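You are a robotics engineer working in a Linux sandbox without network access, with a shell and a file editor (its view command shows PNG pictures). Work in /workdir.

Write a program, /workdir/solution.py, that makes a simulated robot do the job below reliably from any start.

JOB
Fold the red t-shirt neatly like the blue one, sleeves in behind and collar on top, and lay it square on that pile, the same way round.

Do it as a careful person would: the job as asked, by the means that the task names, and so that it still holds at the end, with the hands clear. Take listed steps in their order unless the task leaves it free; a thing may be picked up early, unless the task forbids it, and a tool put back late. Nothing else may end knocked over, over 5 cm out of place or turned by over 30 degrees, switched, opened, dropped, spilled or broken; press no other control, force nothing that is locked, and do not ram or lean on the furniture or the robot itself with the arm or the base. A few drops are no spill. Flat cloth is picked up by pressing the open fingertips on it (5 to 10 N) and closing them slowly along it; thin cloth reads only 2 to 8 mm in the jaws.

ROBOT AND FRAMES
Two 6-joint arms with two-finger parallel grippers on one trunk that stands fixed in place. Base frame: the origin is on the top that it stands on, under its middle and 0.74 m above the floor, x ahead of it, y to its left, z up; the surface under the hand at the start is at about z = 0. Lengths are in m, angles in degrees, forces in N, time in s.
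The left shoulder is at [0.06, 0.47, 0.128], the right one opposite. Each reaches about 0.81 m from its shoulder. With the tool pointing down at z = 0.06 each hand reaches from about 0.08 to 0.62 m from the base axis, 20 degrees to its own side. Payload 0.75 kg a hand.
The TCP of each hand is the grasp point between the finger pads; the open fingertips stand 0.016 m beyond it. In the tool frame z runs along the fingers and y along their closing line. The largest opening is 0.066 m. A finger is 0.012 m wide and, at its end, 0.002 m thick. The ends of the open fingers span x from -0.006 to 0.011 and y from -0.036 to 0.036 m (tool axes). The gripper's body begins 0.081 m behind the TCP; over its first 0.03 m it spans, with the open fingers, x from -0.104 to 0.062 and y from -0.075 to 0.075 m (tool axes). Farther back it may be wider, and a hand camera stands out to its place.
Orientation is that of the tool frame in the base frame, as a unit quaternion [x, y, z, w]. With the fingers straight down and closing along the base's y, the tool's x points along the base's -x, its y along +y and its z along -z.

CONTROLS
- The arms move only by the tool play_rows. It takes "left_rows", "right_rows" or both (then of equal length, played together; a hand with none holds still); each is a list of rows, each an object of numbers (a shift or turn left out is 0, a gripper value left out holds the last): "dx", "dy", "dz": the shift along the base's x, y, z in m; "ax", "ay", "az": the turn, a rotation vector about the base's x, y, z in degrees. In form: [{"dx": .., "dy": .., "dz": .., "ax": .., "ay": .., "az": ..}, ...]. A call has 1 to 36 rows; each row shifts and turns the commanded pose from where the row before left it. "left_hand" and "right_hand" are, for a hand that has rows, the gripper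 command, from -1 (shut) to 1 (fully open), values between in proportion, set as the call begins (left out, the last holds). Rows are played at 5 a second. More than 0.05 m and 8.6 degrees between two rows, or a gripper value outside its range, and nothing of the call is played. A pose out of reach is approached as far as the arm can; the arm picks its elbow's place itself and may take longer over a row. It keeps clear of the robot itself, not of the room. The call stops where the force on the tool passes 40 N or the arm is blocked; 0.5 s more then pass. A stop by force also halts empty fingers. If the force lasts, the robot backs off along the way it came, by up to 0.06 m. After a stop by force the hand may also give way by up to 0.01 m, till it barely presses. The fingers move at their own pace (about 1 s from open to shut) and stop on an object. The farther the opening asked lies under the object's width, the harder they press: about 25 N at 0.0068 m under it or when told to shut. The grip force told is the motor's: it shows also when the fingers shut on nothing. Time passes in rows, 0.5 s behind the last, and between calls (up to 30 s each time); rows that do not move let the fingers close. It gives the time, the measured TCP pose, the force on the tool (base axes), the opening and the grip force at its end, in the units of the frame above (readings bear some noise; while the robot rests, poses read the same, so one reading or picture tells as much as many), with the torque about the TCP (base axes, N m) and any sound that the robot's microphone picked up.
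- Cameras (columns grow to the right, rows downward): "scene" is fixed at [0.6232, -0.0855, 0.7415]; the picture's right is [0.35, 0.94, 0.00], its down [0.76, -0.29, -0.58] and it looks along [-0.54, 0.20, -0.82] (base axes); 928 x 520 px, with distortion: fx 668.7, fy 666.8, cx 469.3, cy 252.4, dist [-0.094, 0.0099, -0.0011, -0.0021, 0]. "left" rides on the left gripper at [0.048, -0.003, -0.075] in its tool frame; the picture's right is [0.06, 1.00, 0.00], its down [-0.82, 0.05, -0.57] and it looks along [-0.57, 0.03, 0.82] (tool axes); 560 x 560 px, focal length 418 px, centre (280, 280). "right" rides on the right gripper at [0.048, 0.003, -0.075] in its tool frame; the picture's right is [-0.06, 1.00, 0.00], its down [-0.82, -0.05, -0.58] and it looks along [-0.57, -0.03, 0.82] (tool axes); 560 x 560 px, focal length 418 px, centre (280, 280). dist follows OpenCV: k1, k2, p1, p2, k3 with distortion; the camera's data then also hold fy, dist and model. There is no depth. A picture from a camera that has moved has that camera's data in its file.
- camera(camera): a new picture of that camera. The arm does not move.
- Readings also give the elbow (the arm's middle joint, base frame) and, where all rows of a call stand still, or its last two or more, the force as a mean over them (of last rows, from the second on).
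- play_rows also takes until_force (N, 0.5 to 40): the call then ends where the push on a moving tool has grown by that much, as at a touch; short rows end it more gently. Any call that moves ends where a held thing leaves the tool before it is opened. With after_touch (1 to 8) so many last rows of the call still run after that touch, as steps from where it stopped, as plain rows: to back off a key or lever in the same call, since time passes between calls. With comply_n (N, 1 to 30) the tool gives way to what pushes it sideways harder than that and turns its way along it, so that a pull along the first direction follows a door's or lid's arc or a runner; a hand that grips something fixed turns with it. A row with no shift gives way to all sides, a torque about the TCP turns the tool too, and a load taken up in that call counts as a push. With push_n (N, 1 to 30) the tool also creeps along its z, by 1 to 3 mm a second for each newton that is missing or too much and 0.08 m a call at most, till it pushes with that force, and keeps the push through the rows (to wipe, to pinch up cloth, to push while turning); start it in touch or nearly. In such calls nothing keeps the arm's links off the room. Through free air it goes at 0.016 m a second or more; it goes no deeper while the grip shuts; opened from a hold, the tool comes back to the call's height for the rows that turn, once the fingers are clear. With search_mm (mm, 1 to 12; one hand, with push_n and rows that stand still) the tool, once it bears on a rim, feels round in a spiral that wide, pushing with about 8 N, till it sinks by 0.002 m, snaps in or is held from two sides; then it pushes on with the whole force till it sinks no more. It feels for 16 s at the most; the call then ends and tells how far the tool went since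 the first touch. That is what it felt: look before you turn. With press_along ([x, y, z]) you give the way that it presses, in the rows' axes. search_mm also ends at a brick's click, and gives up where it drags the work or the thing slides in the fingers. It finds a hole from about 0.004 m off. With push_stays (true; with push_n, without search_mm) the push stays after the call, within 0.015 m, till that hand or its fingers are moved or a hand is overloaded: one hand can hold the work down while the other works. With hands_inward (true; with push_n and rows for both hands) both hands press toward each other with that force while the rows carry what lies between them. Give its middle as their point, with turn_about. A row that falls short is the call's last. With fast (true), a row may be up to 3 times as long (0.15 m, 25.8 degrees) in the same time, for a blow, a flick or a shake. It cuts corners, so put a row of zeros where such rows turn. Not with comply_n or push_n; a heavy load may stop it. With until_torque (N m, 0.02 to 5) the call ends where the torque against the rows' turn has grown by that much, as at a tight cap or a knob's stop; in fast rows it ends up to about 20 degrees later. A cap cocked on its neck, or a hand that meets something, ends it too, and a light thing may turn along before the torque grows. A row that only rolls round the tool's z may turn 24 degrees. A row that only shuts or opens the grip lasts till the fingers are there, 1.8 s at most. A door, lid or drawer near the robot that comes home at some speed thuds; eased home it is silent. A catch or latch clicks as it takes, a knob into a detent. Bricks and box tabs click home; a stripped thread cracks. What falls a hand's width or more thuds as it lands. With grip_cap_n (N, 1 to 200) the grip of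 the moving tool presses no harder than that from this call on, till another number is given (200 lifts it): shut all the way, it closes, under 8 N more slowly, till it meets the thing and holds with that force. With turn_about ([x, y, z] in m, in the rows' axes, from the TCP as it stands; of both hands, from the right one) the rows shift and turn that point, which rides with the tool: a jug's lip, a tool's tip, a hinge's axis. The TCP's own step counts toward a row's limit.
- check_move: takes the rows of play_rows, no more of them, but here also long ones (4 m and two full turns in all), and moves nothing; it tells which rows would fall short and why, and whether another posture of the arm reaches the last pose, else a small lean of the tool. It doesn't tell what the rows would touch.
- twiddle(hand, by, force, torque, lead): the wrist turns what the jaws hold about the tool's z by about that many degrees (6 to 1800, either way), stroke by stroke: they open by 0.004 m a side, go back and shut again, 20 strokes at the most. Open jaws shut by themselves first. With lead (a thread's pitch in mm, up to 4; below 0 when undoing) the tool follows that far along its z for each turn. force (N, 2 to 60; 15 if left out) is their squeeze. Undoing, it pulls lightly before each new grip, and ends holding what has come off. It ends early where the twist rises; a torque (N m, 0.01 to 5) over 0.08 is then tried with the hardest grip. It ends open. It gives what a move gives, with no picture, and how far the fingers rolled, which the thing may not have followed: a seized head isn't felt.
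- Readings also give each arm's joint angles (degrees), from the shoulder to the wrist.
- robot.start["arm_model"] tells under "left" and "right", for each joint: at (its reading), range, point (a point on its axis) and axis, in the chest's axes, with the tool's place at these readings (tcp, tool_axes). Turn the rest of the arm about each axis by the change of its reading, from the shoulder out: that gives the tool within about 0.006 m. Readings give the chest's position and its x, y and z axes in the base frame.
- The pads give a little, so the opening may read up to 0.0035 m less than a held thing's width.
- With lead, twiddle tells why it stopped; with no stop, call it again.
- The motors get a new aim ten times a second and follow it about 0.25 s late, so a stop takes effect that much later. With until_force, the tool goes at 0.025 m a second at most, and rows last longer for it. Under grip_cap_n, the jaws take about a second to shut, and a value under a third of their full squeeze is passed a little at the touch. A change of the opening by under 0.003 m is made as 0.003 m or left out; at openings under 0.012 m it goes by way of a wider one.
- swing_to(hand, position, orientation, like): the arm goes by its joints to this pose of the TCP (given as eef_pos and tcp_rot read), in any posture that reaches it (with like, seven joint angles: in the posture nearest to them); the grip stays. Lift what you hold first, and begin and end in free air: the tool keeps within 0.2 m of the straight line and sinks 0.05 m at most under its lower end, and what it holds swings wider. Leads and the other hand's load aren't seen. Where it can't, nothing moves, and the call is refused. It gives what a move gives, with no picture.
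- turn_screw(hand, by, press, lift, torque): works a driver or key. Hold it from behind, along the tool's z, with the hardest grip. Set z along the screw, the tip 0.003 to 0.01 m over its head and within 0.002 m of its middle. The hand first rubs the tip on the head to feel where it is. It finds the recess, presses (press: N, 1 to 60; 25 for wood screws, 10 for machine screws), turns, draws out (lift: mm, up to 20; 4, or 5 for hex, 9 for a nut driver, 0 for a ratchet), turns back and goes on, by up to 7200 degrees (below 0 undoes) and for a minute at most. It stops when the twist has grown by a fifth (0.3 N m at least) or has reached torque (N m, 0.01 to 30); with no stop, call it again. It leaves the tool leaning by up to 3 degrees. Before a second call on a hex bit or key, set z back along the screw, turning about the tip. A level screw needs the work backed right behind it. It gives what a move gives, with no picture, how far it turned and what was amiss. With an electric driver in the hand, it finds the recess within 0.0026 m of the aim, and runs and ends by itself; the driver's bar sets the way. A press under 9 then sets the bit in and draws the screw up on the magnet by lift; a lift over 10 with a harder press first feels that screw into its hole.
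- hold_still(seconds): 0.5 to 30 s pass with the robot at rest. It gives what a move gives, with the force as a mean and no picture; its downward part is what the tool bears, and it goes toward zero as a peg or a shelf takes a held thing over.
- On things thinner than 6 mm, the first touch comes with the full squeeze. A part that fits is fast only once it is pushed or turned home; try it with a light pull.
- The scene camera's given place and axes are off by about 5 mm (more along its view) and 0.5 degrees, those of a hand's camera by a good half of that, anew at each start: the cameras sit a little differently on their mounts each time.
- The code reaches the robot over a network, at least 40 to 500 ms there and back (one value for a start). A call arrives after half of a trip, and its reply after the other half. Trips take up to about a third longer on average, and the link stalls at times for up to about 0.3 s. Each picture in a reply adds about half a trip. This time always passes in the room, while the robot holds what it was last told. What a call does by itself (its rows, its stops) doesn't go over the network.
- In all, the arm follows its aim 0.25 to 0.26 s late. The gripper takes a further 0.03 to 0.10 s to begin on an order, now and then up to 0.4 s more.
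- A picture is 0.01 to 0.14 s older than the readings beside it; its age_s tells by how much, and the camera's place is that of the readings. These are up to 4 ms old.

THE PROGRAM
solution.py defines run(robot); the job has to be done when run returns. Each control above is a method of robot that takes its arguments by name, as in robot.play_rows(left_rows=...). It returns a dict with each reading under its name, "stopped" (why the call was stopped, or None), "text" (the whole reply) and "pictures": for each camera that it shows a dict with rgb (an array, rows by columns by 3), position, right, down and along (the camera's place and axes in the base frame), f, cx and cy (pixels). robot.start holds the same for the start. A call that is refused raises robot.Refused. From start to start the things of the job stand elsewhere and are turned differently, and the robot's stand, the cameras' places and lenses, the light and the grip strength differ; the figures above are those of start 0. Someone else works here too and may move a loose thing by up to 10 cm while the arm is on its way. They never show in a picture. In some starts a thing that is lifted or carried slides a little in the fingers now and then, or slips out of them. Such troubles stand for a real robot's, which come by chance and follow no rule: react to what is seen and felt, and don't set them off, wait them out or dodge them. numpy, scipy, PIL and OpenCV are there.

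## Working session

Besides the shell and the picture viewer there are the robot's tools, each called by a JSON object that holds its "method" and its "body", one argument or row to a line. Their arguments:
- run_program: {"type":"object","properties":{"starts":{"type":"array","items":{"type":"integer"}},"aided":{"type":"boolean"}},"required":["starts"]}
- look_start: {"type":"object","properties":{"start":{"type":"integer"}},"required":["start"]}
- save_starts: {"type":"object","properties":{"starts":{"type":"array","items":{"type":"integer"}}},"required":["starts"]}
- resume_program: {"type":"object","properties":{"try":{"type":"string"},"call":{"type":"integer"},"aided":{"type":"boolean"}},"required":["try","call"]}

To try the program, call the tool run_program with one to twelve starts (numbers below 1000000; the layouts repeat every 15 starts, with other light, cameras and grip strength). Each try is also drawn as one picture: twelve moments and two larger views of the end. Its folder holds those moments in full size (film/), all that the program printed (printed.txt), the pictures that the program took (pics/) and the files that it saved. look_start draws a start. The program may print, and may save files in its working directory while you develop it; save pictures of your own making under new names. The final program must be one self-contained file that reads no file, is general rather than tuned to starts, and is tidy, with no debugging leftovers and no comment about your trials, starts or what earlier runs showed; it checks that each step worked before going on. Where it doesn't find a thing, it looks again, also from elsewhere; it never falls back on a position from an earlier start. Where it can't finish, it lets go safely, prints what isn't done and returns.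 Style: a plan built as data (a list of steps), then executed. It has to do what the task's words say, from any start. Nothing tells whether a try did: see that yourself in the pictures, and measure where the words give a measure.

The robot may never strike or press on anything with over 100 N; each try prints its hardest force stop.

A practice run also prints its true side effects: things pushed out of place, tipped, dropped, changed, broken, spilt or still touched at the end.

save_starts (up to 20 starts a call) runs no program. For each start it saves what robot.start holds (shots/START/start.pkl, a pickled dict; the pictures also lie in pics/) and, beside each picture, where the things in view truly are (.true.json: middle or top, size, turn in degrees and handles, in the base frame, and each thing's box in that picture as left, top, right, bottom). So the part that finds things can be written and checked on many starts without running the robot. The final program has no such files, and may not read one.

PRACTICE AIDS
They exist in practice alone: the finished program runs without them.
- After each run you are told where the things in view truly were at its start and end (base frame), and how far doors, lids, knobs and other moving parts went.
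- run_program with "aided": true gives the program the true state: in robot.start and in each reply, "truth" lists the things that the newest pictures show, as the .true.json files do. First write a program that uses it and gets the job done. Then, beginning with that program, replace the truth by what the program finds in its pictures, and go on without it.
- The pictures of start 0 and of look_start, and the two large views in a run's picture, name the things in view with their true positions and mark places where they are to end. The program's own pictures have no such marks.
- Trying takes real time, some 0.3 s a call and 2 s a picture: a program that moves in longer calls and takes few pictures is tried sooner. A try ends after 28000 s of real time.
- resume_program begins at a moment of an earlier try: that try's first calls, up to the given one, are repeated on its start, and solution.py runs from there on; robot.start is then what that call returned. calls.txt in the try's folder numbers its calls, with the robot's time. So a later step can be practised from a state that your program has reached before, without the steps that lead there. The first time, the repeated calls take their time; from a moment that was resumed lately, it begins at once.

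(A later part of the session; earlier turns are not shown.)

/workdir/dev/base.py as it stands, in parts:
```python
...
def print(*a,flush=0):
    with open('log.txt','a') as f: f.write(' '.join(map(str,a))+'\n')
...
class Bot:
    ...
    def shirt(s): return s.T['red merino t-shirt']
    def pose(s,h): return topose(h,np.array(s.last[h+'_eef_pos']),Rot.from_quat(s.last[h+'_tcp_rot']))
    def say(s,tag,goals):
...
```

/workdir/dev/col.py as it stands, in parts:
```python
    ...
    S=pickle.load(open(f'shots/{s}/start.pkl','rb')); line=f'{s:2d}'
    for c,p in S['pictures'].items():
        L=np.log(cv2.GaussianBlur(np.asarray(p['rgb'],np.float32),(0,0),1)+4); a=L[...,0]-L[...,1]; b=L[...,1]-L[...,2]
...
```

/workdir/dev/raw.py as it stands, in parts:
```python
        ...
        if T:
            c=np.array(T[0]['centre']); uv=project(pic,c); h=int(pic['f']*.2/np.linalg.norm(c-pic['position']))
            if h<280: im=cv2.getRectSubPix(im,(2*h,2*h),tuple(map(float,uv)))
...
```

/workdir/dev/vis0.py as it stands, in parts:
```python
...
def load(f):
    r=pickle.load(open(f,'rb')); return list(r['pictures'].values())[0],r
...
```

View /workdir/pics/m.png

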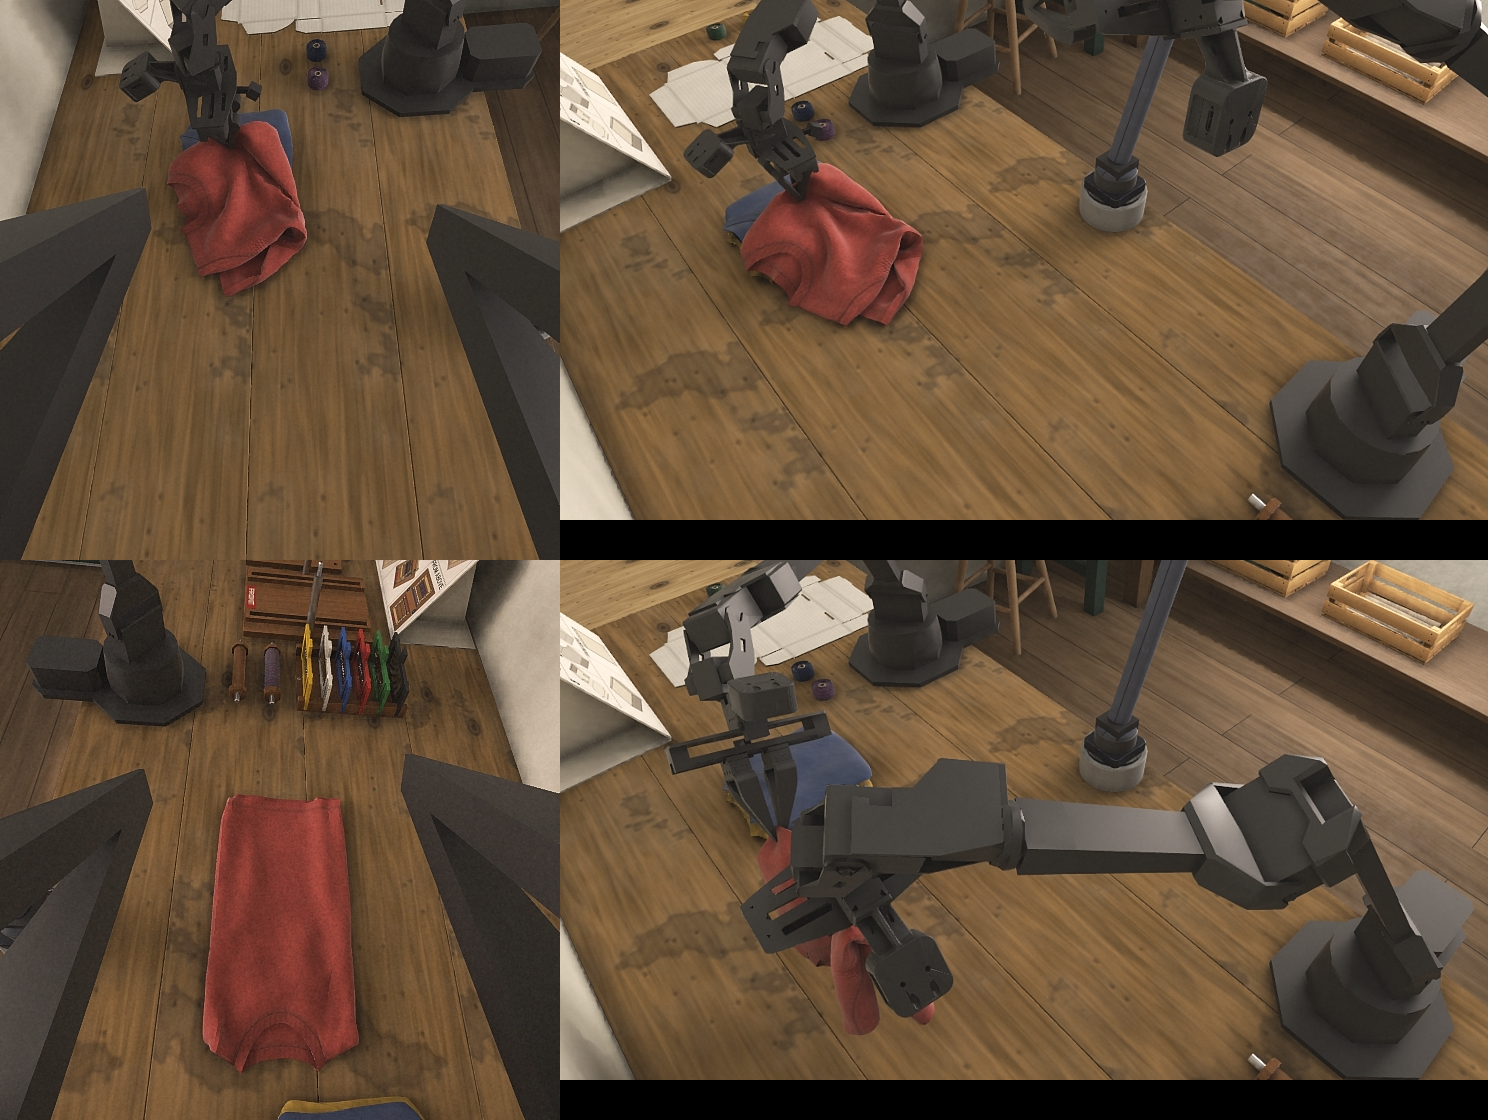

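```bash
mkdir -p /workdir/src && cd /workdir
cat > src/a_geometry.py <<'E'
"""Spreads the red t-shirt, folds it like the blue one and lays it on that pile."""
import itertools

import cv2
import numpy as np
from scipy.optimize import least_squares
from scipy.spatial import cKDTree
from scipy.spatial.transform import Rotation


class Trouble(Exception):
    """A step did not have the result that it should have."""


# ---------------------------------------------------------------- plane geometry

X, Y = np.eye(2)


def unit(v):
    return np.asarray(v, float) / (np.linalg.norm(v) + 1e-12)


def heading(v):
    return np.degrees(np.arctan2(v[1], v[0]))


def way(angle):
    return np.array([np.cos(np.radians(angle)), np.sin(np.radians(angle))])


def turned(v, angle):
    return np.asarray(v, float) @ np.array([way(angle), way(angle + 90)])


def wrap(angle, period=360):
    return (angle + period / 2) % period - period / 2


# ---------------------------------------------------------------- the arms
# A pose is [x, y, z, yaw, lean x, lean y]. At yaw 0 the jaws close along y;
# the lean, in degrees from straight down, is the way that the fingers point.

HANDS = ("left", "right")
SIDE = {"left": 1, "right": -1}
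SHOULDER = {hand: np.array([0.06, 0.47 * SIDE[hand], 0.128]) for hand in HANDS}
UPPER_ARM, FOREARM, WRIST_TO_TCP, TCP_TO_TIP = 0.306, 0.3, 0.2, 0.016
WIDE_OPEN = 0.066
DOWN = Rotation.from_quat([0, 1, 0, 0])
GRIPPER_BALLS = np.array([
    (0, 0, -0.02, 0.015), (0, 0, -0.055, 0.028), (0, 0.055, -0.09, 0.028), (0, -0.055, -0.09, 0.028),
    (0, 0, -0.1, 0.038), (-0.078, 0, -0.1, 0.034), (0.048, 0, -0.085, 0.018),
    (0, 0, -0.15, 0.038), (0, 0, -0.2, 0.042)])


def leaning(lean):
    return Rotation.from_rotvec([lean[1], -lean[0], 0], degrees=True)


def attitude(pose):
    return leaning(pose[4:]) * Rotation.from_euler("z", pose[3], degrees=True) * DOWN


def as_pose(hand, position, rotation):
    along = rotation.apply([0, 0, 1])
    lean = unit(along[:2]) * np.degrees(np.arccos(np.clip(-along[2], -1, 1)))
    yaw = heading((leaning(lean).inv() * rotation).apply([-1, 0, 0]))
    out = heading(position - WRIST_TO_TCP * along - SHOULDER[hand])
    return np.r_[position, out + wrap(yaw - out), lean]


def shifted(pose, across=(0, 0), up=0.0):
    return pose + np.r_[across, up, 0, 0, 0]


def posture(hand, pose):
    """Wrist and elbow as seen from the shoulder, and the wrist's pitch and roll."""
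    rotation = attitude(pose)
    wrist = pose[:3] - rotation.apply([0, 0, WRIST_TO_TCP]) - SHOULDER[hand]
    out = heading(wrist)
    span = np.clip(np.linalg.norm(wrist), 0.05, UPPER_ARM + FOREARM - 1e-6)
    slope = np.arctan2(np.hypot(*wrist[:2]), wrist[2])
    slope += np.arccos((FOREARM ** 2 + span ** 2 - UPPER_ARM ** 2) / (2 * FOREARM * span))
    forearm = Rotation.from_euler("ZY", [np.radians(out), slope])
    _, pitch, roll = (forearm.inv() * rotation).as_euler("ZYZ", degrees=True)
    roll = out - pose[3] + wrap(roll - out + pose[3])
    return wrist, wrist - forearm.apply([0, 0, FOREARM]), pitch, roll


def strain(hand, pose):
    """1 where the pose lies too far out for the arm, -1 where too near, else 0."""
    wrist, _, pitch, _ = posture(hand, pose)
    if np.linalg.norm(wrist) > 0.586 or pitch > 118:
        return 1
    return -1 if np.hypot(*wrist[:2]) < (0.23 if wrist[2] < 0.25 else 0.1) else 0


def within_reach(hand, pose):
    """The pose, leant and rolled as little as the arm needs to get there."""
    pose = np.array(pose, float)
    out = unit(pose[:2] - SHOULDER[hand][:2])
    for _ in range(90):
        need = strain(hand, pose)
        if not need:
            break
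        pose[4:] += need * out
    roll = posture(hand, pose)[3]
    pose[3] += roll - np.clip(roll, -165, 165)
    return pose


def arm_balls(hand, pose):
    """Centres and radii of balls that cover the gripper and the forearm."""
    wrist, elbow, _, _ = posture(hand, pose)
    forearm = SHOULDER[hand] + np.linspace(wrist, elbow, 7)[1:]
    centres = np.vstack([pose[:3] + attitude(pose).apply(GRIPPER_BALLS[:, :3]), forearm])
    return centres, np.r_[GRIPPER_BALLS[:, 3], [0.04] * len(forearm)]


def gap_between(poses):
    (a, ra), (b, rb) = (arm_balls(hand, poses[hand]) for hand in HANDS)
    return (np.linalg.norm(a[:, None] - b, axis=2) - ra[:, None] - rb).min()
E
cat > src/b_vision.py <<'E'
# ---------------------------------------------------------------- pictures

class Grid:
    """A level raster in the base frame: rows run along x, columns along y."""

    def __init__(self, low, high, cell):
        self.low, self.cell = np.array(low, float), cell
        self.shape = tuple(np.round((np.array(high) - self.low) / cell).astype(int))
        self.xy = self.low + cell * np.moveaxis(np.indices(self.shape), 0, -1)

    def place(self, index):
        return self.low + self.cell * np.asarray(index)

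    def sample(self, image, xy):
        index = np.round((np.asarray(xy) - self.low) / self.cell).astype(int)
        index = np.clip(index, 0, np.array(self.shape) - 1)
        return image[index[..., 0], index[..., 1]]


TABLE = Grid((0.0, -0.85), (0.75, 0.85), 0.002)


def blur(image, sigma):
    return cv2.GaussianBlur(np.asarray(image, np.float32), (0, 0), sigma)


def morph(mask, operation, radius):
    disc = cv2.getStructuringElement(cv2.MORPH_ELLIPSE, (2 * radius + 1,) * 2)
    return cv2.morphologyEx(mask.astype(np.uint8), operation, disc) > 0


def blur_within(image, mask, sigma):
    return blur(image * mask, sigma) / (blur(mask, sigma) + 1e-6)


def finger_mask(shape, opening):
    """The part of a hand camera's picture that its own fingers cover."""
    mask = np.zeros(shape, np.uint8)
    rim = np.array([(-600, 380), (150, 150), (172, 240), (55, 560), (-600, 560)], float)
    rim[:, 0] += (WIDE_OPEN - opening) / 2 * np.array([0, 4300, 4500, 11000, 0])
    for outline in (rim, rim * (-1, 1) + (560, 0)):
        cv2.fillPoly(mask, [np.round(outline * shape[0] / 560).astype(np.int32)], 1)
    return mask > 0


class View:
    """A picture, its colour classes and its camera, whose pose can be corrected."""

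    def __init__(self, picture, tcp=None, opening=WIDE_OPEN):
        self.rgb = np.asarray(picture["rgb"], np.float32)
        self.position = np.array(picture["position"], float)
        self.axes = np.array([picture[key] for key in ("right", "down", "along")], float)
        self.focal = np.array([picture["f"], picture.get("fy") or picture["f"]])
        self.centre = np.array([picture["cx"], picture["cy"]])
        self.lens = np.array([0] * 5 if picture.get("dist") is None else picture["dist"][:5], float)
        self.fix = np.zeros(6)
        self.clear = np.ones(self.rgb.shape[:2], bool)
        if tcp is None:
            self.pivot, self.doubt = self.position, np.repeat([np.radians(0.3), 0.004], 3)
        else:
            self.pivot, self.doubt = np.array(tcp, float), np.repeat([np.radians(3), 0.005], 3)
            self.clear = ~finger_mask(self.clear.shape, opening)
        self.light = np.log(self.rgb.mean(2) + 4)
        red, green, blue = np.moveaxis(np.log(blur(self.rgb, 1) + 4), 2, 0)
        warm, yellow = red - green, green - blue
        brown = self.clear & (warm > 0.1) & (warm < 0.45) & (yellow > 0.2) & (yellow < 0.7)
        if brown.mean() > 0.02:
            warm, yellow = warm - np.median(warm[brown]) + 0.25, yellow - np.median(yellow[brown]) + 0.39
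        self.red = self.clear & (warm - yellow > 0.22) & (warm > 0.42) & (yellow < 0.32)
        self.blue = self.clear & (yellow < -0.07) & (warm + yellow < -0.14)
        self.wood = self.clear & (abs(warm - 0.25) < 0.13) & (abs(yellow - 0.39) < 0.19)

    def camera(self, fix=None):
        fix = self.fix if fix is None else fix
        turn = Rotation.from_rotvec(fix[:3])
        return self.pivot + turn.apply(self.position - self.pivot) + fix[3:], turn.apply(self.axes)

    def distort(self, p):
        k1, k2, p1, p2, k3 = self.lens
        x, y = p[..., 0], p[..., 1]
        r = np.minimum(x * x + y * y, 2)
        gain = 1 + r * (k1 + r * (k2 + r * k3))
        return np.stack([x * gain + 2 * p1 * x * y + p2 * (r + 2 * x * x),
                         y * gain + 2 * p2 * x * y + p1 * (r + 2 * y * y)], -1)

    def pixels(self, xy, z=0.0):
        position, axes = self.camera()
        seen = (np.asarray(xy) - position[:2]) @ axes[:, :2].T + (z - position[2]) * axes[:, 2]
        flat = np.clip(seen[..., :2] / np.maximum(seen[..., 2:], 1e-6), -3, 3)
        return self.centre + self.focal * (self.distort(flat) if self.lens.any() else flat)

    def ground(self, pixels, z=0.0, fix=None):
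        position, axes = self.camera(fix)
        flat = bent = (np.asarray(pixels, float) - self.centre) / self.focal
        for _ in range(5 * self.lens.any()):
            flat = flat + bent - self.distort(flat)
        rays = flat @ axes[:2] + axes[2]
        return position[:2] + rays[..., :2] * (z - position[2]) / np.minimum(rays[..., 2:], -1e-3)

    def from_above(self, layers, grid=TABLE, z=0.0):
        """The named layers as seen on the level plane at height z."""
        where = self.pixels(grid.xy, z).astype(np.float32)
        images = []
        for layer in (getattr(self, name) for name in layers):
            image = cv2.remap(layer.astype(np.float32), where, None, cv2.INTER_LINEAR)
            images.append(image > 0.5 if layer.dtype == bool else image)
        return images

    def grain(self):
        """The pattern of the bare table top, zero elsewhere."""
        light, wood = self.from_above(("light", "wood"))
        wood = morph(morph(wood, cv2.MORPH_CLOSE, 2), cv2.MORPH_ERODE, 5)
        return np.tanh((blur_within(light, wood, 1.2) - blur_within(light, wood, 6)) / 0.08) * wood


def matches(a, b, search, size):
    """Places that show the same patch of table in two grain pictures."""
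    a, b = (np.pad(image, search) for image in (a, b))
    found = []
    for i, j in itertools.product(*(range(search, n - search - size, size // 2) for n in a.shape)):
        patch = a[i:i + size, j:j + size]
        window = b[i - search:i + size + search, j - search:j + size + search]
        if min(np.count_nonzero(patch), np.count_nonzero(window)) < 0.6 * size ** 2:
            continue
        energy = cv2.matchTemplate(window ** 2, (patch != 0).astype(np.float32), cv2.TM_CCORR)
        own = (patch ** 2).sum()
        score = cv2.matchTemplate(window, patch, cv2.TM_CCORR) / np.sqrt(own * np.maximum(energy, own / 4))
        _, best, _, (c, r) = cv2.minMaxLoc(score)
        if best < 0.5 or not (0 < r < 2 * search and 0 < c < 2 * search):
            continue
        before, after = np.array([score[r - 1, c], score[r, c - 1]]), np.array([score[r + 1, c], score[r, c + 1]])
        sharpness = 2 * best - before - after
        if sharpness.min() > 0.015:
            here = np.array([i, j]) - search + (size - 1) / 2
            found.append((here, here + (r, c) - search + (after - before) / (2 * sharpness)))
    if len(found) < 6:
        return None
    here, there = (TABLE.place(side) for side in zip(*found))
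    _, agree = cv2.estimateAffine2D(here, there, ransacReprojThreshold=0.003 + search * 0.0001)
    agree = agree.ravel() > 0
    return (here[agree], there[agree]) if agree.sum() >= 6 else None


def register(views, chart=None):
    """Corrects the cameras so that their pictures of the table agree with each other and the chart."""
    doubt = np.array([view.doubt for view in views])
    ties = []

    def misfit(x):
        fixes = x.reshape(-1, 6) * doubt
        parts = [x]
        for i, here, j, there in ties:
            gap = views[i].ground(here, fix=fixes[i])
            gap -= views[j].ground(there, fix=fixes[j]) if j < len(views) else there
            parts.append(np.arcsinh(gap.ravel() / 0.001) / 2)
        return np.concatenate(parts)

    for search, size in ((55, 56), (16, 48), (6, 40)):
        grains = [view.grain() for view in views] + ([] if chart is None else [chart])
        ties.clear()
        for i, j in itertools.combinations(range(len(grains)), 2):
            pairs = matches(grains[i], grains[j], search, size)
            if pairs:
                ties.append((i, views[i].pixels(pairs[0]), j, views[j].pixels(pairs[1]) if j < len(views) else pairs[1]))
        if ties:
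            first = (np.array([view.fix for view in views]) / doubt).ravel()
            for view, fix in zip(views, least_squares(misfit, first, method="lm").x.reshape(-1, 6) * doubt):
                view.fix = fix
    return [sum(len(tie[1]) for tie in ties if k in (tie[0], tie[2])) for k in range(len(views))]
E
cat > dev/lib.py <<'E'
import glob,pickle,sys,time,json
for _f in sorted(glob.glob('/workdir/src/*.py')): exec(compile(open(_f).read(),_f,'exec'))
np.set_printoptions(precision=3,suppress=True,linewidth=170)
def loadview(f):
    r=pickle.load(open(f,'rb')); c,p=list(r['pictures'].items())[0]
    v=View(p) if c=='scene' else View(p,r['last'][c+'_eef_pos'],r['last'][c+'_width'])
    v.truth={t['name']:t for t in r.get('truth') or []}; v.name=f.split('shot_')[1][:-4]; v.last=r['last']; v.cam=c
    return v
def startviews(s):
    S=pickle.load(open(f'/workdir/shots/{s}/start.pkl','rb'))
    return {c:View(p) if c=='scene' else View(p,S[c+'_eef_pos'],S[c+'_width']) for c,p in S['pictures'].items()}
def show(ims,cols,labels=None,flip=True,scale=1):
    o=[]
    for k,i in enumerate(ims):
        i=np.clip(i,0,255).astype(np.uint8)
        if i.ndim==2: i=np.dstack([i]*3)
        i=np.ascontiguousarray(i[::-1,::-1] if flip else i)
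        if scale!=1: i=cv2.resize(i,None,fx=scale,fy=scale,interpolation=cv2.INTER_AREA if scale<1 else cv2.INTER_CUBIC)
        if labels: cv2.putText(i,labels[k],(3,13),0,.45,(255,255,255),1)
        o.append(i)
    while len(o)%cols: o.append(o[0]*0)
    cv2.imwrite('/workdir/pics/m.png',np.vstack([np.hstack(o[i:i+cols]) for i in range(0,len(o),cols)])[...,::-1])
def dot(im,g,xy,col=(0,255,0),r=2):
    p=(np.array(xy)[:2]-g.low)/g.cell; cv2.circle(im,(int(round(p[1])),int(round(p[0]))),r,col,-1)
E
cat > dev/t1.py <<'E'
from lib import *
ims=[];lab=[]
for s in (0,4,6,8,10,12,13,14):
    vs=[loadview(f) for f in sorted(glob.glob(f'/workdir/runs/005_start{s}/shot_*_heap.pkl'))]
    t=time.time(); n=register(vs); p=[v.pixels([.35,0]) for v in vs]
    sc=startviews(s)['scene']; n2=register(vs+[sc])
    print(s,n,n2,round(time.time()-t,1),'shift by scene',(vs[0].ground(p[0])-[.35,0])*1000,*[np.round(np.r_[np.degrees(v.fix[:3]),v.fix[3:]*1000],1) for v in vs+[sc]])
    G=[v.grain() for v in vs+[sc]]; chart=sum(G)/np.maximum(1,sum(g!=0 for g in G)).astype(np.float32)
    w=[loadview(f) for f in sorted(glob.glob(f'/workdir/runs/005_start{s}/shot_*_relay.pkl'))]
    print('   ',register(w,chart),*[np.round(np.r_[np.degrees(v.fix[:3]),v.fix[3:]*1000],1) for v in w])
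    T=w[0].truth['red merino t-shirt']; c=np.array(T['centre'][:2]); g=Grid(c-.26,c+.26,.0013)
    A=[v.from_above(('rgb','clear'),g,.004) for v in w]; im=sum(a*m[...,None] for a,m in A)/np.maximum(1,sum(m*1. for a,m in A))[...,None]
    im=np.ascontiguousarray(im)
    for q in T['own_corners']+[T['neck']]: dot(im,g,q)
    ims.append(im); lab.append(str(s))
show(ims,4,lab)
E
cd dev && python3 t1.py
```

```text
0 [67, 67] [117, 129, 114] 1.3 shift by scene [2.839 0.894] [-0.7 -1.3  0.2 -0.9 -0.   3.4] [-3.2 -1.9  0.6  3.5 -0.2 -1.2] [ 0.   0.2 -0.  -1.7  0.2 -0.6]
    [143, 127] [-0.9 -1.2  0.1 -1.7 -0.3  4. ] [-3.1 -2.   0.4  4.6 -0.4 -0.6]
4 [68, 68] [125, 157, 150] 1.4 shift by scene [-1.047  1.066] [-2.1 -0.1 -1.3 -2.7  2.2  5.9] [-1.6 -3.7  1.4 -0.7 -0.4  0.4] [-0.1  0.2 -0.1  2.2 -1.1 -3.3]
    [132, 97] [-1.7  0.3 -1.7 -4.5  1.5  5.4] [-0.9 -3.8  1.5  0.8 -2.4  0.7]
6 [64, 64] [183, 121, 166] 1.4 shift by scene [ 3.51 -2.61] [-1.3 -2.1 -2.5  4.3  2.7  1.3] [ 2.3 -2.1 -1.2 -0.5  0.3 12.6] [ 0.3 -0.1  0.  -2.4 -1.9 -5.6]
    [98, 94] [-0.9 -1.7 -2.4  3.6  2.8 -0.7] [ 2.6 -2.1 -0.3 -2.   3.5 12.7]
8 [82, 82] [178, 218, 230] 1.5 shift by scene [-0.123 -1.91 ] [ 1.6 -2.5 -0.8  0.7 -2.3 -5.8] [ 1.1 -0.5  0.6 -1.2 -0.3  5.9] [-0.1  0.2  0.1  0.3  1.6  0.4]
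    [202, 128] [ 1.4 -2.5 -0.7  2.8 -1.2 -4.6] [ 0.5  0.   0.6 -2.3  1.6  5.3]
10 [74, 74] [129, 154, 137] 1.3 shift by scene [-0.499  1.353] [-0.8  3.  -1.2 -0.8  5.3  1. ] [ 0.3  0.6  1.7 -1.6 -4.2 -1.2] [-0.7 -0.1 -0.1  1.6 -0.8 -1.9]
    [165, 104] [-0.   3.2 -1.  -0.2  4.9 -0.1] [-0.2  0.7  1.8 -1.3 -4.5 -2.4]
12 [54, 54] [148, 92, 134] 1.3 shift by scene [-0.226 -0.239] [-0.5 -0.   2.3  1.7  0.3 -1.1] [ 1.2  0.   0.9 -0.7  0.9  2.1] [ 0.1 -0.2 -0.  -0.6 -0.8  0.1]
    [130, 99] [-0.6 -0.   2.2  2.   0.7 -0.6] [ 1.2 -0.   1.  -1.   0.5  2.2]
13 [66, 66] [172, 117, 157] 1.3 shift by scene [-2.104 -2.331] [ 0.4  3.5 -0.7 -2.5  1.2 -3.7] [-1.6 -1.1  0.1 -0.2 -5.  -0.5] [-0.2  0.   0.1  1.8  2.4 -0.6]
    [144, 87] [ 0.8  3.4  0.  -2.5  3.4 -3.2] [-1.3 -1.5  0.1 -0.6 -3.5  0.8]
14 [76, 76] [205, 120, 173] 1.4 shift by scene [-0.981 -2.34 ] [ 0.2  0.1  0.5 -1.1 -1.2 -6.4] [ 5.5 -1.5  2.2 -0.  -1.5  7.1] [ 0.2  0.3  0.   0.7  1.7 -1.6]
    [139, 69] [ 0.2  0.1  0.5 -1.1 -0.7 -5.3] [ 5.5 -1.   2.2  0.3 -4.4  6.2]
```

View /workdir/pics/m.png

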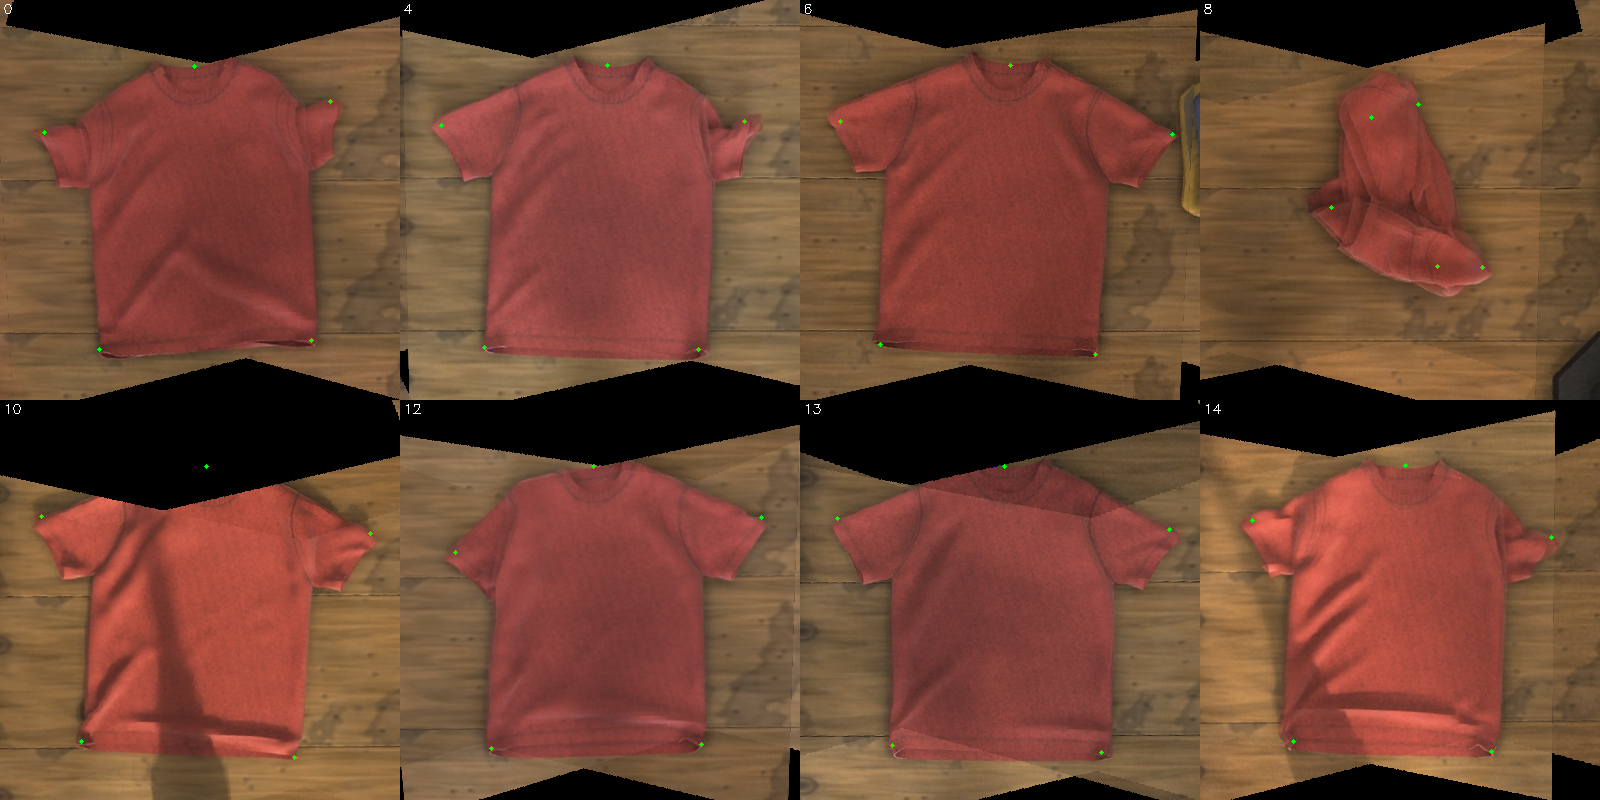

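```bash
cd /workdir && cat > dev/top.py <<'E'
# registered top views: top.py RUN tags starts [cols]
from lib import *
run,tags,starts=sys.argv[1],sys.argv[2].split(','),sys.argv[3].split(',')
ims=[];lab=[]
for s in starts:
  for tag in tags:
    w=[loadview(f) for f in sorted(glob.glob(f'/workdir/runs/{run}_start{s}/shot_*_{tag}.pkl'))]
    register(w)
    T=w[0].truth['red merino t-shirt']; c=np.array(T['centre'][:2]); g=Grid(c-.24,c+.24,.0012)
    A=[v.from_above(('rgb','clear'),g,.006) for v in w]; im=sum(a*m[...,None] for a,m in A)/np.maximum(1,sum(m*1. for a,m in A))[...,None]
    im=np.ascontiguousarray(im)
    for q in T['own_corners']+[T['neck']]: dot(im,g,q)
    for x in np.arange(0,.7,.05):
        for y in np.arange(-.5,.5,.05): dot(im,g,(x,y),(255,255,255),0)
    L=open(f'/workdir/runs/{run}_start{s}/log.txt').read().split(' '+tag+' ')[0].split('\n')
    for l in [l for l in L if '] lay ' in l][-2:]: dot(im,g,[float(x) for x in l.split('[')[2].split(']')[0].split()],(0,255,255),3)
    ims.append(im); lab.append(f'{s} {tag}')
show(ims,int(sys.argv[4]) if len(sys.argv)>4 else 4,lab)
E
cd dev && python3 top.py 005 side1,side2 0,4,6,12,13,14
```

```text
(no output)
```

View /workdir/pics/m.png

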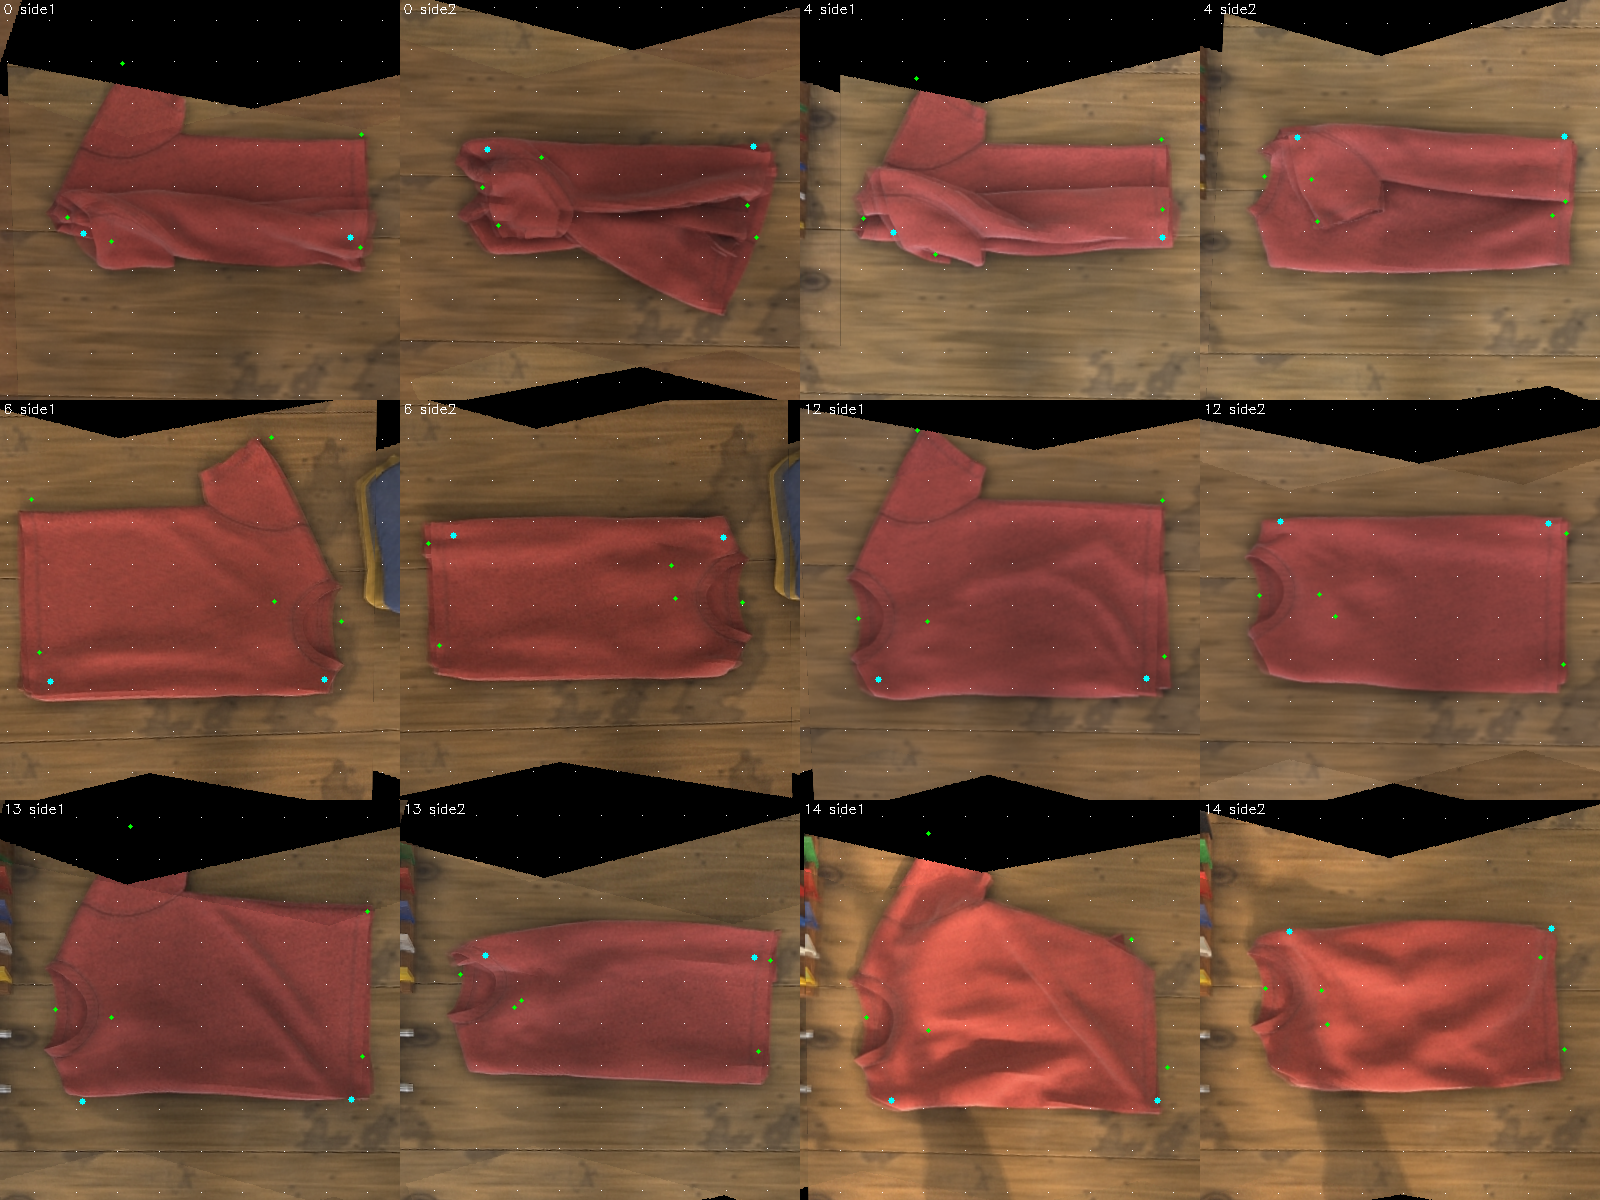

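```bash
cd /workdir && for s in 0 4 6 8 10 12 13 14; do echo "== $s"; grep -E "\] (lift|lay) " runs/005_start$s/log.txt | sed -E 's/.*\] (lift|lay) (.) .* w ([0-9.]+)(.{0,60}).*/\1\2:\3\4/' | tr '\n' ' ' | tr -s ' '; echo; done; sed -n 1,30p runs/005_start8/log.txt | grep -v shot | cut -c1-260; grep -E "\] (down|press|grip|lay) " runs/005_start12/log.txt | cut -c1-130 | head -40
```

```text
== 0
liftl:0.0029 liftr:0.0026 layl:0.0029 layr:0.0026 liftl:0.0032 liftr:0.0035 layl:0.0032 layr:0.0035 liftl:0.0041 liftr:0.0026 layl:0.0041 ['left hand out of reach, approached as far as the arm can layr:0.0026 ['left hand out of reach, approached as far as the arm can liftl:0.0041 liftr:0.0032 layl:0.0038 layr:0.0032 liftr:0.0043 layr:0.0041 
== 4
liftl:0.0027 liftr:0.0022 layl:0.0027 layr:0.0022 liftl:0.0032 liftr:0.003 layl:0.0032 layr:0.003 liftl:0.003 liftr:0.0022 layl:0.003 ['left hand out of reach, approached as far as the arm can layr:0.0022 ['left hand out of reach, approached as far as the arm can liftl:0.0043 liftr:0.0027 layl:0.004 layr:0.0027 liftr:0.0037 layr:0.0037 
== 6
liftl:0.0031 liftr:0.0023 layl:0.0031 layr:0.0023 liftl:0.0035 liftr:0.0031 layl:0.0035 layr:0.0031 liftl:0.0031 liftr:0.0031 layl:0.0031 layr:0.0031 liftl:0.0035 liftr:0.0031 layl:0.0035 layr:0.0031 liftl:0.0039 liftr:0.0051 layl:0.0039 ['left hand out of reach, approached as far as the arm can layr:0.0051 ['left hand out of reach, approached as far as the arm can 
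== 8
liftl:0.0042 stopped in row 14 (right hand): the held thing left the too liftr:0.0 stopped in row 14 (right hand): the held thing left the too layl:0.0042 layr:0.0 liftl:0.0 liftr:0.0042 layl:0.0 stopped in row 15 (right hand): the force on the tool passe layr:0.0042 stopped in row 15 (right hand): the force on the tool passe liftl:0.0081 stopped in row 2 (left hand): the arm was blocked (hand on liftr:0.0081 stopped in row 2 (left hand): the arm was blocked (hand on layl:0.009 stopped in row 7 (left hand): the arm was blocked (hand on layr:0.0087 stopped in row 7 (left hand): the arm was blocked (hand on liftl:0.0 stopped in row 1 (left hand): the arm was blocked (hand on liftr:0.0 stopped in row 1 (left hand): the arm was blocked (hand on layl:0.0 ['left hand out of reach, approached as far as the arm can layr:0.0 ['left hand out of reach, approached as far as the arm can liftr:0.0 layr:0.0 
== 10
liftl:0.0019 liftr:0.0022 layl:0.0019 layr:0.0022 liftl:0.0032 liftr:0.0022 layl:0.0032 layr:0.0026 liftl:0.0029 liftr:0.0029 layl:0.0029 layr:0.0029 liftl:0.0 liftr:0.0019 layl:0.0 layr:0.0019 liftr:0.0064 layr:0.0061 
== 12
liftl:0.0043 liftr:0.0029 layl:0.0043 layr:0.0027 liftl:0.0034 liftr:0.0032 layl:0.0034 layr:0.0032 liftl:0.0034 liftr:0.0027 layl:0.0034 layr:0.0027 liftl:0.0043 liftr:0.0032 layl:0.0041 layr:0.0032 liftl:0.0034 liftr:0.0049 layl:0.0034 ['right hand out of reach, approached as far as the arm ca layr:0.0049 ['right hand out of reach, approached as far as the arm ca 
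== 13
liftl:0.0032 liftr:0.0023 layl:0.0032 layr:0.002 liftl:0.0035 liftr:0.0043 layl:0.0035 layr:0.0043 liftl:0.0041 liftr:0.002 layl:0.0041 layr:0.002 liftl:0.0029 liftr:0.0038 layl:0.0029 layr:0.0035 liftr:0.0038 layr:0.0038 
== 14
liftl:0.003 liftr:0.0033 layl:0.003 layr:0.0033 liftl:0.0033 liftr:0.003 layl:0.0033 layr:0.003 liftl:0.0036 liftr:0.0015 layl:0.0036 layr:0.0015 liftl:0.003 liftr:0.003 layl:0.003 layr:0.0027 liftr:0.0027 layr:0.0027 
[2s t=2.8] view l [0.255 0.117 0.476] err [ 3. -2. -4.] [-0. -0.  3.] F [1.5, -0.9, 3.1] w 0.0661  
[2s t=2.8] view r [ 0.335 -0.272  0.476] err [ 5.  1. -4.] [-0. -1. -2.] F [2.4, 1.4, 1.5] w 0.0661  
[8s t=10.7] hover l [ 0.401 -0.098  0.057] err [-3.  3.  1.] [ 0. -2.  2.] F [0.8, -2.2, 2.1] w 0.0451  
[8s t=10.7] hover r [ 0.469 -0.299  0.06 ] err [-5. -4.  4.] [ 0. -1. -2.] F [1.1, -0.9, 1.0] w 0.0451  
[12s t=11.8] down l [ 0.403 -0.102  0.024] err [-1. -0.  2.] [-0. -0.  0.] F [-1.3, 2.2, 3.8] w 0.0451  
[12s t=11.8] down r [ 0.473 -0.294  0.024] err [-1.  1.  2.] [ 0. -0. -0.] F [1.5, 0.0, 1.9] w 0.0451  
[19s t=13.0] press l [ 0.404 -0.104  0.024] err [ 1. -2. -0.] [-0.  0. -1.] F [0.7, -0.3, 6.3] w 0.0451  
[19s t=13.0] press r [ 0.473 -0.294  0.016] err [-0.  0. -8.] [-0.  0.  0.] F [0.5, -1.2, 6.6] w 0.0451  
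[64s t=18.6] grip l [ 0.398 -0.109  0.023] err [-6. -5. -1.] [-1. -0. -1.] F [0.0, -2.8, 6.2] w 0.0045  
[64s t=18.6] grip r [ 0.47  -0.294  0.016] err [-3. -1. -0.] [-0. -0.  0.] F [-3.0, -2.2, 7.7] w 0.0028  
[99s t=22.2] lift l [0.503 0.145 0.311] err [ 3. -3. -9.] [ 0. -1.  1.] F [0.8, -0.2, 0.4] w 0.0042 stopped in row 14 (right hand): the held thing left the tool; the commanded pose is now the measured one 
[99s t=22.2] lift r [ 0.503 -0.308  0.308] err [  3.   8. -12.] [-0. -1. -1.] F [7.7, 0.8, 3.3] w 0.0 stopped in row 14 (right hand): the held thing left the tool; the commanded pose is now the measured one 
[121s t=25.2] lay l [0.208 0.143 0.037] err [-2.  2.  7.] [ 0.  1. -0.] F [2.1, -2.2, 0.0] w 0.0042  
[121s t=25.2] lay r [ 0.206 -0.308  0.046] err [-4.  1. 16.] [1. 2. 1.] F [-0.2, -0.5, 1.3] w 0.0  
[131s t=26.7] grip l [0.207 0.143 0.036] err [-1.  1. -1.] [ 0.  0. -0.] F [1.4, -0.4, -0.6] w 0.04  
[131s t=26.7] grip r [ 0.206 -0.309  0.044] err [-1. -1. -1.] [-0. -0. -0.] F [0.6, 0.0, 0.8] w 0.04  
[137s t=27.9] off l [0.206 0.144 0.15 ] err [-2.  0. -6.] [-0. -0.  1.] F [0.4, -0.1, -2.4] w 0.04  
[137s t=27.9] off r [ 0.201 -0.31   0.157] err [-5. -1. -7.] [-0. -1. -1.] F [0.0, 0.1, -3.1] w 0.04  
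[140s t=31.8] view l [0.239 0.106 0.482] err [ 4. -5.  2.] [-1. -1.  3.] F [-1.5, 1.6, -3.5] w 0.0661  
[140s t=31.8] view r [ 0.267 -0.181  0.478] err [ 6.  1. -2.] [ 0. -2. -2.] F [-2.5, -2.1, -4.3] w 0.0661  
[148s t=39.6] hover l [0.465 0.165 0.063] err [0. 4. 7.] [ 1. -1.  2.] F [-0.4, -1.6, 4.0] w 0.0361  
[148s t=39.6] hover r [0.46  0.028 0.06 ] err [ 0. -3.  4.] [-0. -0. -2.] F [1.5, 0.9, 1.6] w 0.0361  
[157s t=40.9] down l [0.468 0.153 0.037] err [ 4. -8. 15.] [-1.  2. -2.] F [0.9, -2.2, 16.0] w 0.0361  
[157s t=40.9] down r [0.462 0.03  0.023] err [ 2. -1.  1.] [ 0. -0.  0.] F [2.1, 1.4, 3.6] w 0.0361  
[167s t=42.1] press l [0.467 0.153 0.037] err [-2.  0.  0.] [-0. -0.  0.] F [2.2, -3.5, 10.4] w 0.0367  
[167s t=42.1] press r [0.462 0.031 0.022] err [-0.  1. -1.] [0. 0. 1.] F [1.2, -2.4, 8.1] w 0.0361  
[18s t=12.4] down l [0.291 0.127 0.022] err [-1. -3.  0.] [-0. -1. -0.] F [1.1, -0.8, 1.7] w 0.045  
[18s t=12.4] down r [ 0.373 -0.055  0.022] err [-1.  3. -0.] [ 0. -0. -0.] F [0.5, 1.9, 1.4] w 0.045  
[26s t=13.7] press l [0.292 0.125 0.018] err [ 1. -2. -4.] [ 0.  0. -1.] F [-1.1, 1.2, 8.1] w 0.045  
[26s t=13.7] press r [ 0.374 -0.055  0.017] err [ 1.  0. -5.] [0. 0. 0.] F [1.4, -1.3, 8.0] w 0.0454  
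[74s t=19.3] grip l [0.29  0.122 0.018] err [-2. -3. -0.] [-0.  0. -0.] F [-1.0, 0.5, 7.0] w 0.0045  
[74s t=19.3] grip r [ 0.372 -0.056  0.017] err [-2. -0. -0.] [-0. -0.  0.] F [-1.9, -2.8, 10.7] w 0.0031  
[121s t=25.8] lay l [0.208 0.23  0.041] err [-2.  5. 11.] [-0.  1. -0.] F [0.8, -0.6, 0.4] w 0.0043  
[121s t=25.8] lay r [ 0.211 -0.23   0.041] err [ 1. -5. 11.] [1. 1. 1.] F [0.6, 1.8, 1.0] w 0.0027  
[129s t=27.1] grip l [0.208 0.231 0.04 ] err [ 0.  1. -1.] [-0.  0.  0.] F [0.0, 0.1, 0.6] w 0.0403  
[129s t=27.1] grip r [ 0.21  -0.23   0.039] err [-1. -1. -2.] [-0. -0. -0.] F [1.0, -0.3, 1.7] w 0.0398  
[146s t=41.0] down l [0.444 0.155 0.023] err [-1. -1.  1.] [-0.  0.  0.] F [0.5, -0.9, 1.2] w 0.036  
[146s t=41.0] down r [ 0.43  -0.107  0.021] err [-1.  1. -1.] [ 0.  0. -0.] F [0.9, 0.2, 1.5] w 0.0356  
[154s t=42.3] press l [0.446 0.154 0.02 ] err [ 1. -2. -3.] [ 0.  0. -1.] F [-0.7, 0.1, 10.3] w 0.0362  
[154s t=42.3] press r [ 0.431 -0.105  0.019] err [ 1.  2. -2.] [0. 0. 1.] F [0.3, 0.3, 7.6] w 0.0358  
[167s t=44.1] grip l [0.446 0.153 0.02 ] err [ 0. -1. -0.] [ 0. -0. -0.] F [-2.6, -0.9, 9.1] w 0.0036  
[167s t=44.1] grip r [ 0.43  -0.103  0.019] err [-1.  3.  0.] [0. 0. 0.] F [0.6, -0.2, 7.2] w 0.0034  
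[214s t=52.1] lay l [0.15  0.132 0.035] err [ 0.  2. 10.] [-0.  2. -1.] F [1.1, -0.9, 2.7] w 0.0034  
[214s t=52.1] lay r [ 0.151 -0.132  0.032] err [ 1. -3.  7.] [0. 1. 0.] F [1.7, 0.4, 2.1] w 0.0032  
[219s t=53.1] grip l [0.151 0.133 0.035] err [ 1.  1. -0.] [0. 0. 0.] F [1.1, -0.1, 1.1] w 0.0203  
[219s t=53.1] grip r [ 0.151 -0.133  0.032] err [-1. -0. -0.] [-0.  0. -0.] F [0.8, 0.6, 1.9] w 0.0203  
[240s t=65.0] down l [0.454 0.088 0.022] err [-1. -0.  0.] [-0.  0. -0.] F [0.0, 0.4, 1.9] w 0.0356  
[240s t=65.0] down r [0.145 0.082 0.023] err [ 1. -2.  1.] [-0. -0. -0.] F [0.5, 1.2, 2.0] w 0.036  
[247s t=66.2] press l [0.455 0.087 0.018] err [ 1. -1. -4.] [ 0.  0. -0.] F [-0.7, 0.9, 6.4] w 0.0358  
[247s t=66.2] press r [0.145 0.084 0.02 ] err [ 0.  2. -3.] [0. 0. 0.] F [1.8, 3.0, 11.7] w 0.0362  
[263s t=68.0] grip l [0.455 0.087 0.018] err [ 0. -1. -0.] [-0.  0.  0.] F [1.5, -0.8, 8.6] w 0.0034  
[263s t=68.0] grip r [0.145 0.084 0.02 ] err [0. 0. 0.] [0. 0. 0.] F [-0.7, -5.3, 7.3] w 0.0029  
[354s t=79.0] lay l [0.211 0.16  0.036] err [ 1.  2. 12.] [-0.  0. -0.] F [1.3, 0.1, 2.1] w 0.0034  
[354s t=79.0] lay r [ 0.212 -0.161  0.029] err [ 2. -3.  5.] [0. 1. 0.] F [0.8, 1.6, 2.4] w 0.0027  
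[359s t=80.0] grip l [0.21  0.16  0.036] err [-0.  0. -0.] [0. 0. 0.] F [1.4, -1.0, 1.8] w 0.0205  
[359s t=80.0] grip r [ 0.212 -0.162  0.027] err [-0. -1. -1.] [-0.  0.  0.] F [0.1, -0.7, 2.6] w 0.0196  
[384s t=94.2] down l [0.379 0.156 0.021] err [-3.  0. -1.] [-1. -0. -0.] F [0.8, 0.5, 1.4] w 0.036  
[384s t=94.2] down r [ 0.381 -0.157  0.023] err [-1. -1.  1.] [-0.  0. -0.] F [1.1, -0.9, 1.7] w 0.036  
[392s t=95.4] press l [0.38  0.155 0.019] err [ 1. -1. -2.] [ 0.  1. -1.] F [-0.4, 0.2, 11.3] w 0.0362  
[392s t=95.4] press r [ 0.383 -0.156  0.019] err [ 1.  1. -4.] [-0.  0.  0.] F [0.4, -1.8, 8.8] w 0.0362  
[433s t=101.1] grip l [0.38  0.153 0.019] err [ 0. -2. -0.] [-0.  0. -1.] F [0.1, -1.7, 10.4] w 0.0045  
[433s t=101.1] grip r [ 0.383 -0.154  0.019] err [1. 2. 0.] [1. 0. 0.] F [-0.8, -0.9, 8.0] w 0.0032  
[486s t=106.4] lay l [0.415 0.162 0.029] err [-7.  4.  4.] [ 1. -0.  0.] F [-4.5, 2.8, 1.0] w 0.0041  
[486s t=106.4] lay r [ 0.413 -0.16   0.023] err [-9. -1. -2.] [-0. -1. -0.] F [-4.8, -3.1, 2.0] w 0.0032  
[500s t=108.8] grip l [0.415 0.162 0.028] err [ 1. -0. -1.] [ 0.  0. -0.] F [1.9, -1.2, 0.3] w 0.0202  
[500s t=108.8] grip r [ 0.415 -0.159  0.022] err [ 2.  1. -0.] [-0.  0.  0.] F [2.5, 2.7, 0.0] w 0.0202  
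```

```bash
cd /workdir/dev && python3 top.py 005 heap,spread 0,4,6,10,12,13
```

```text
(no output)
```

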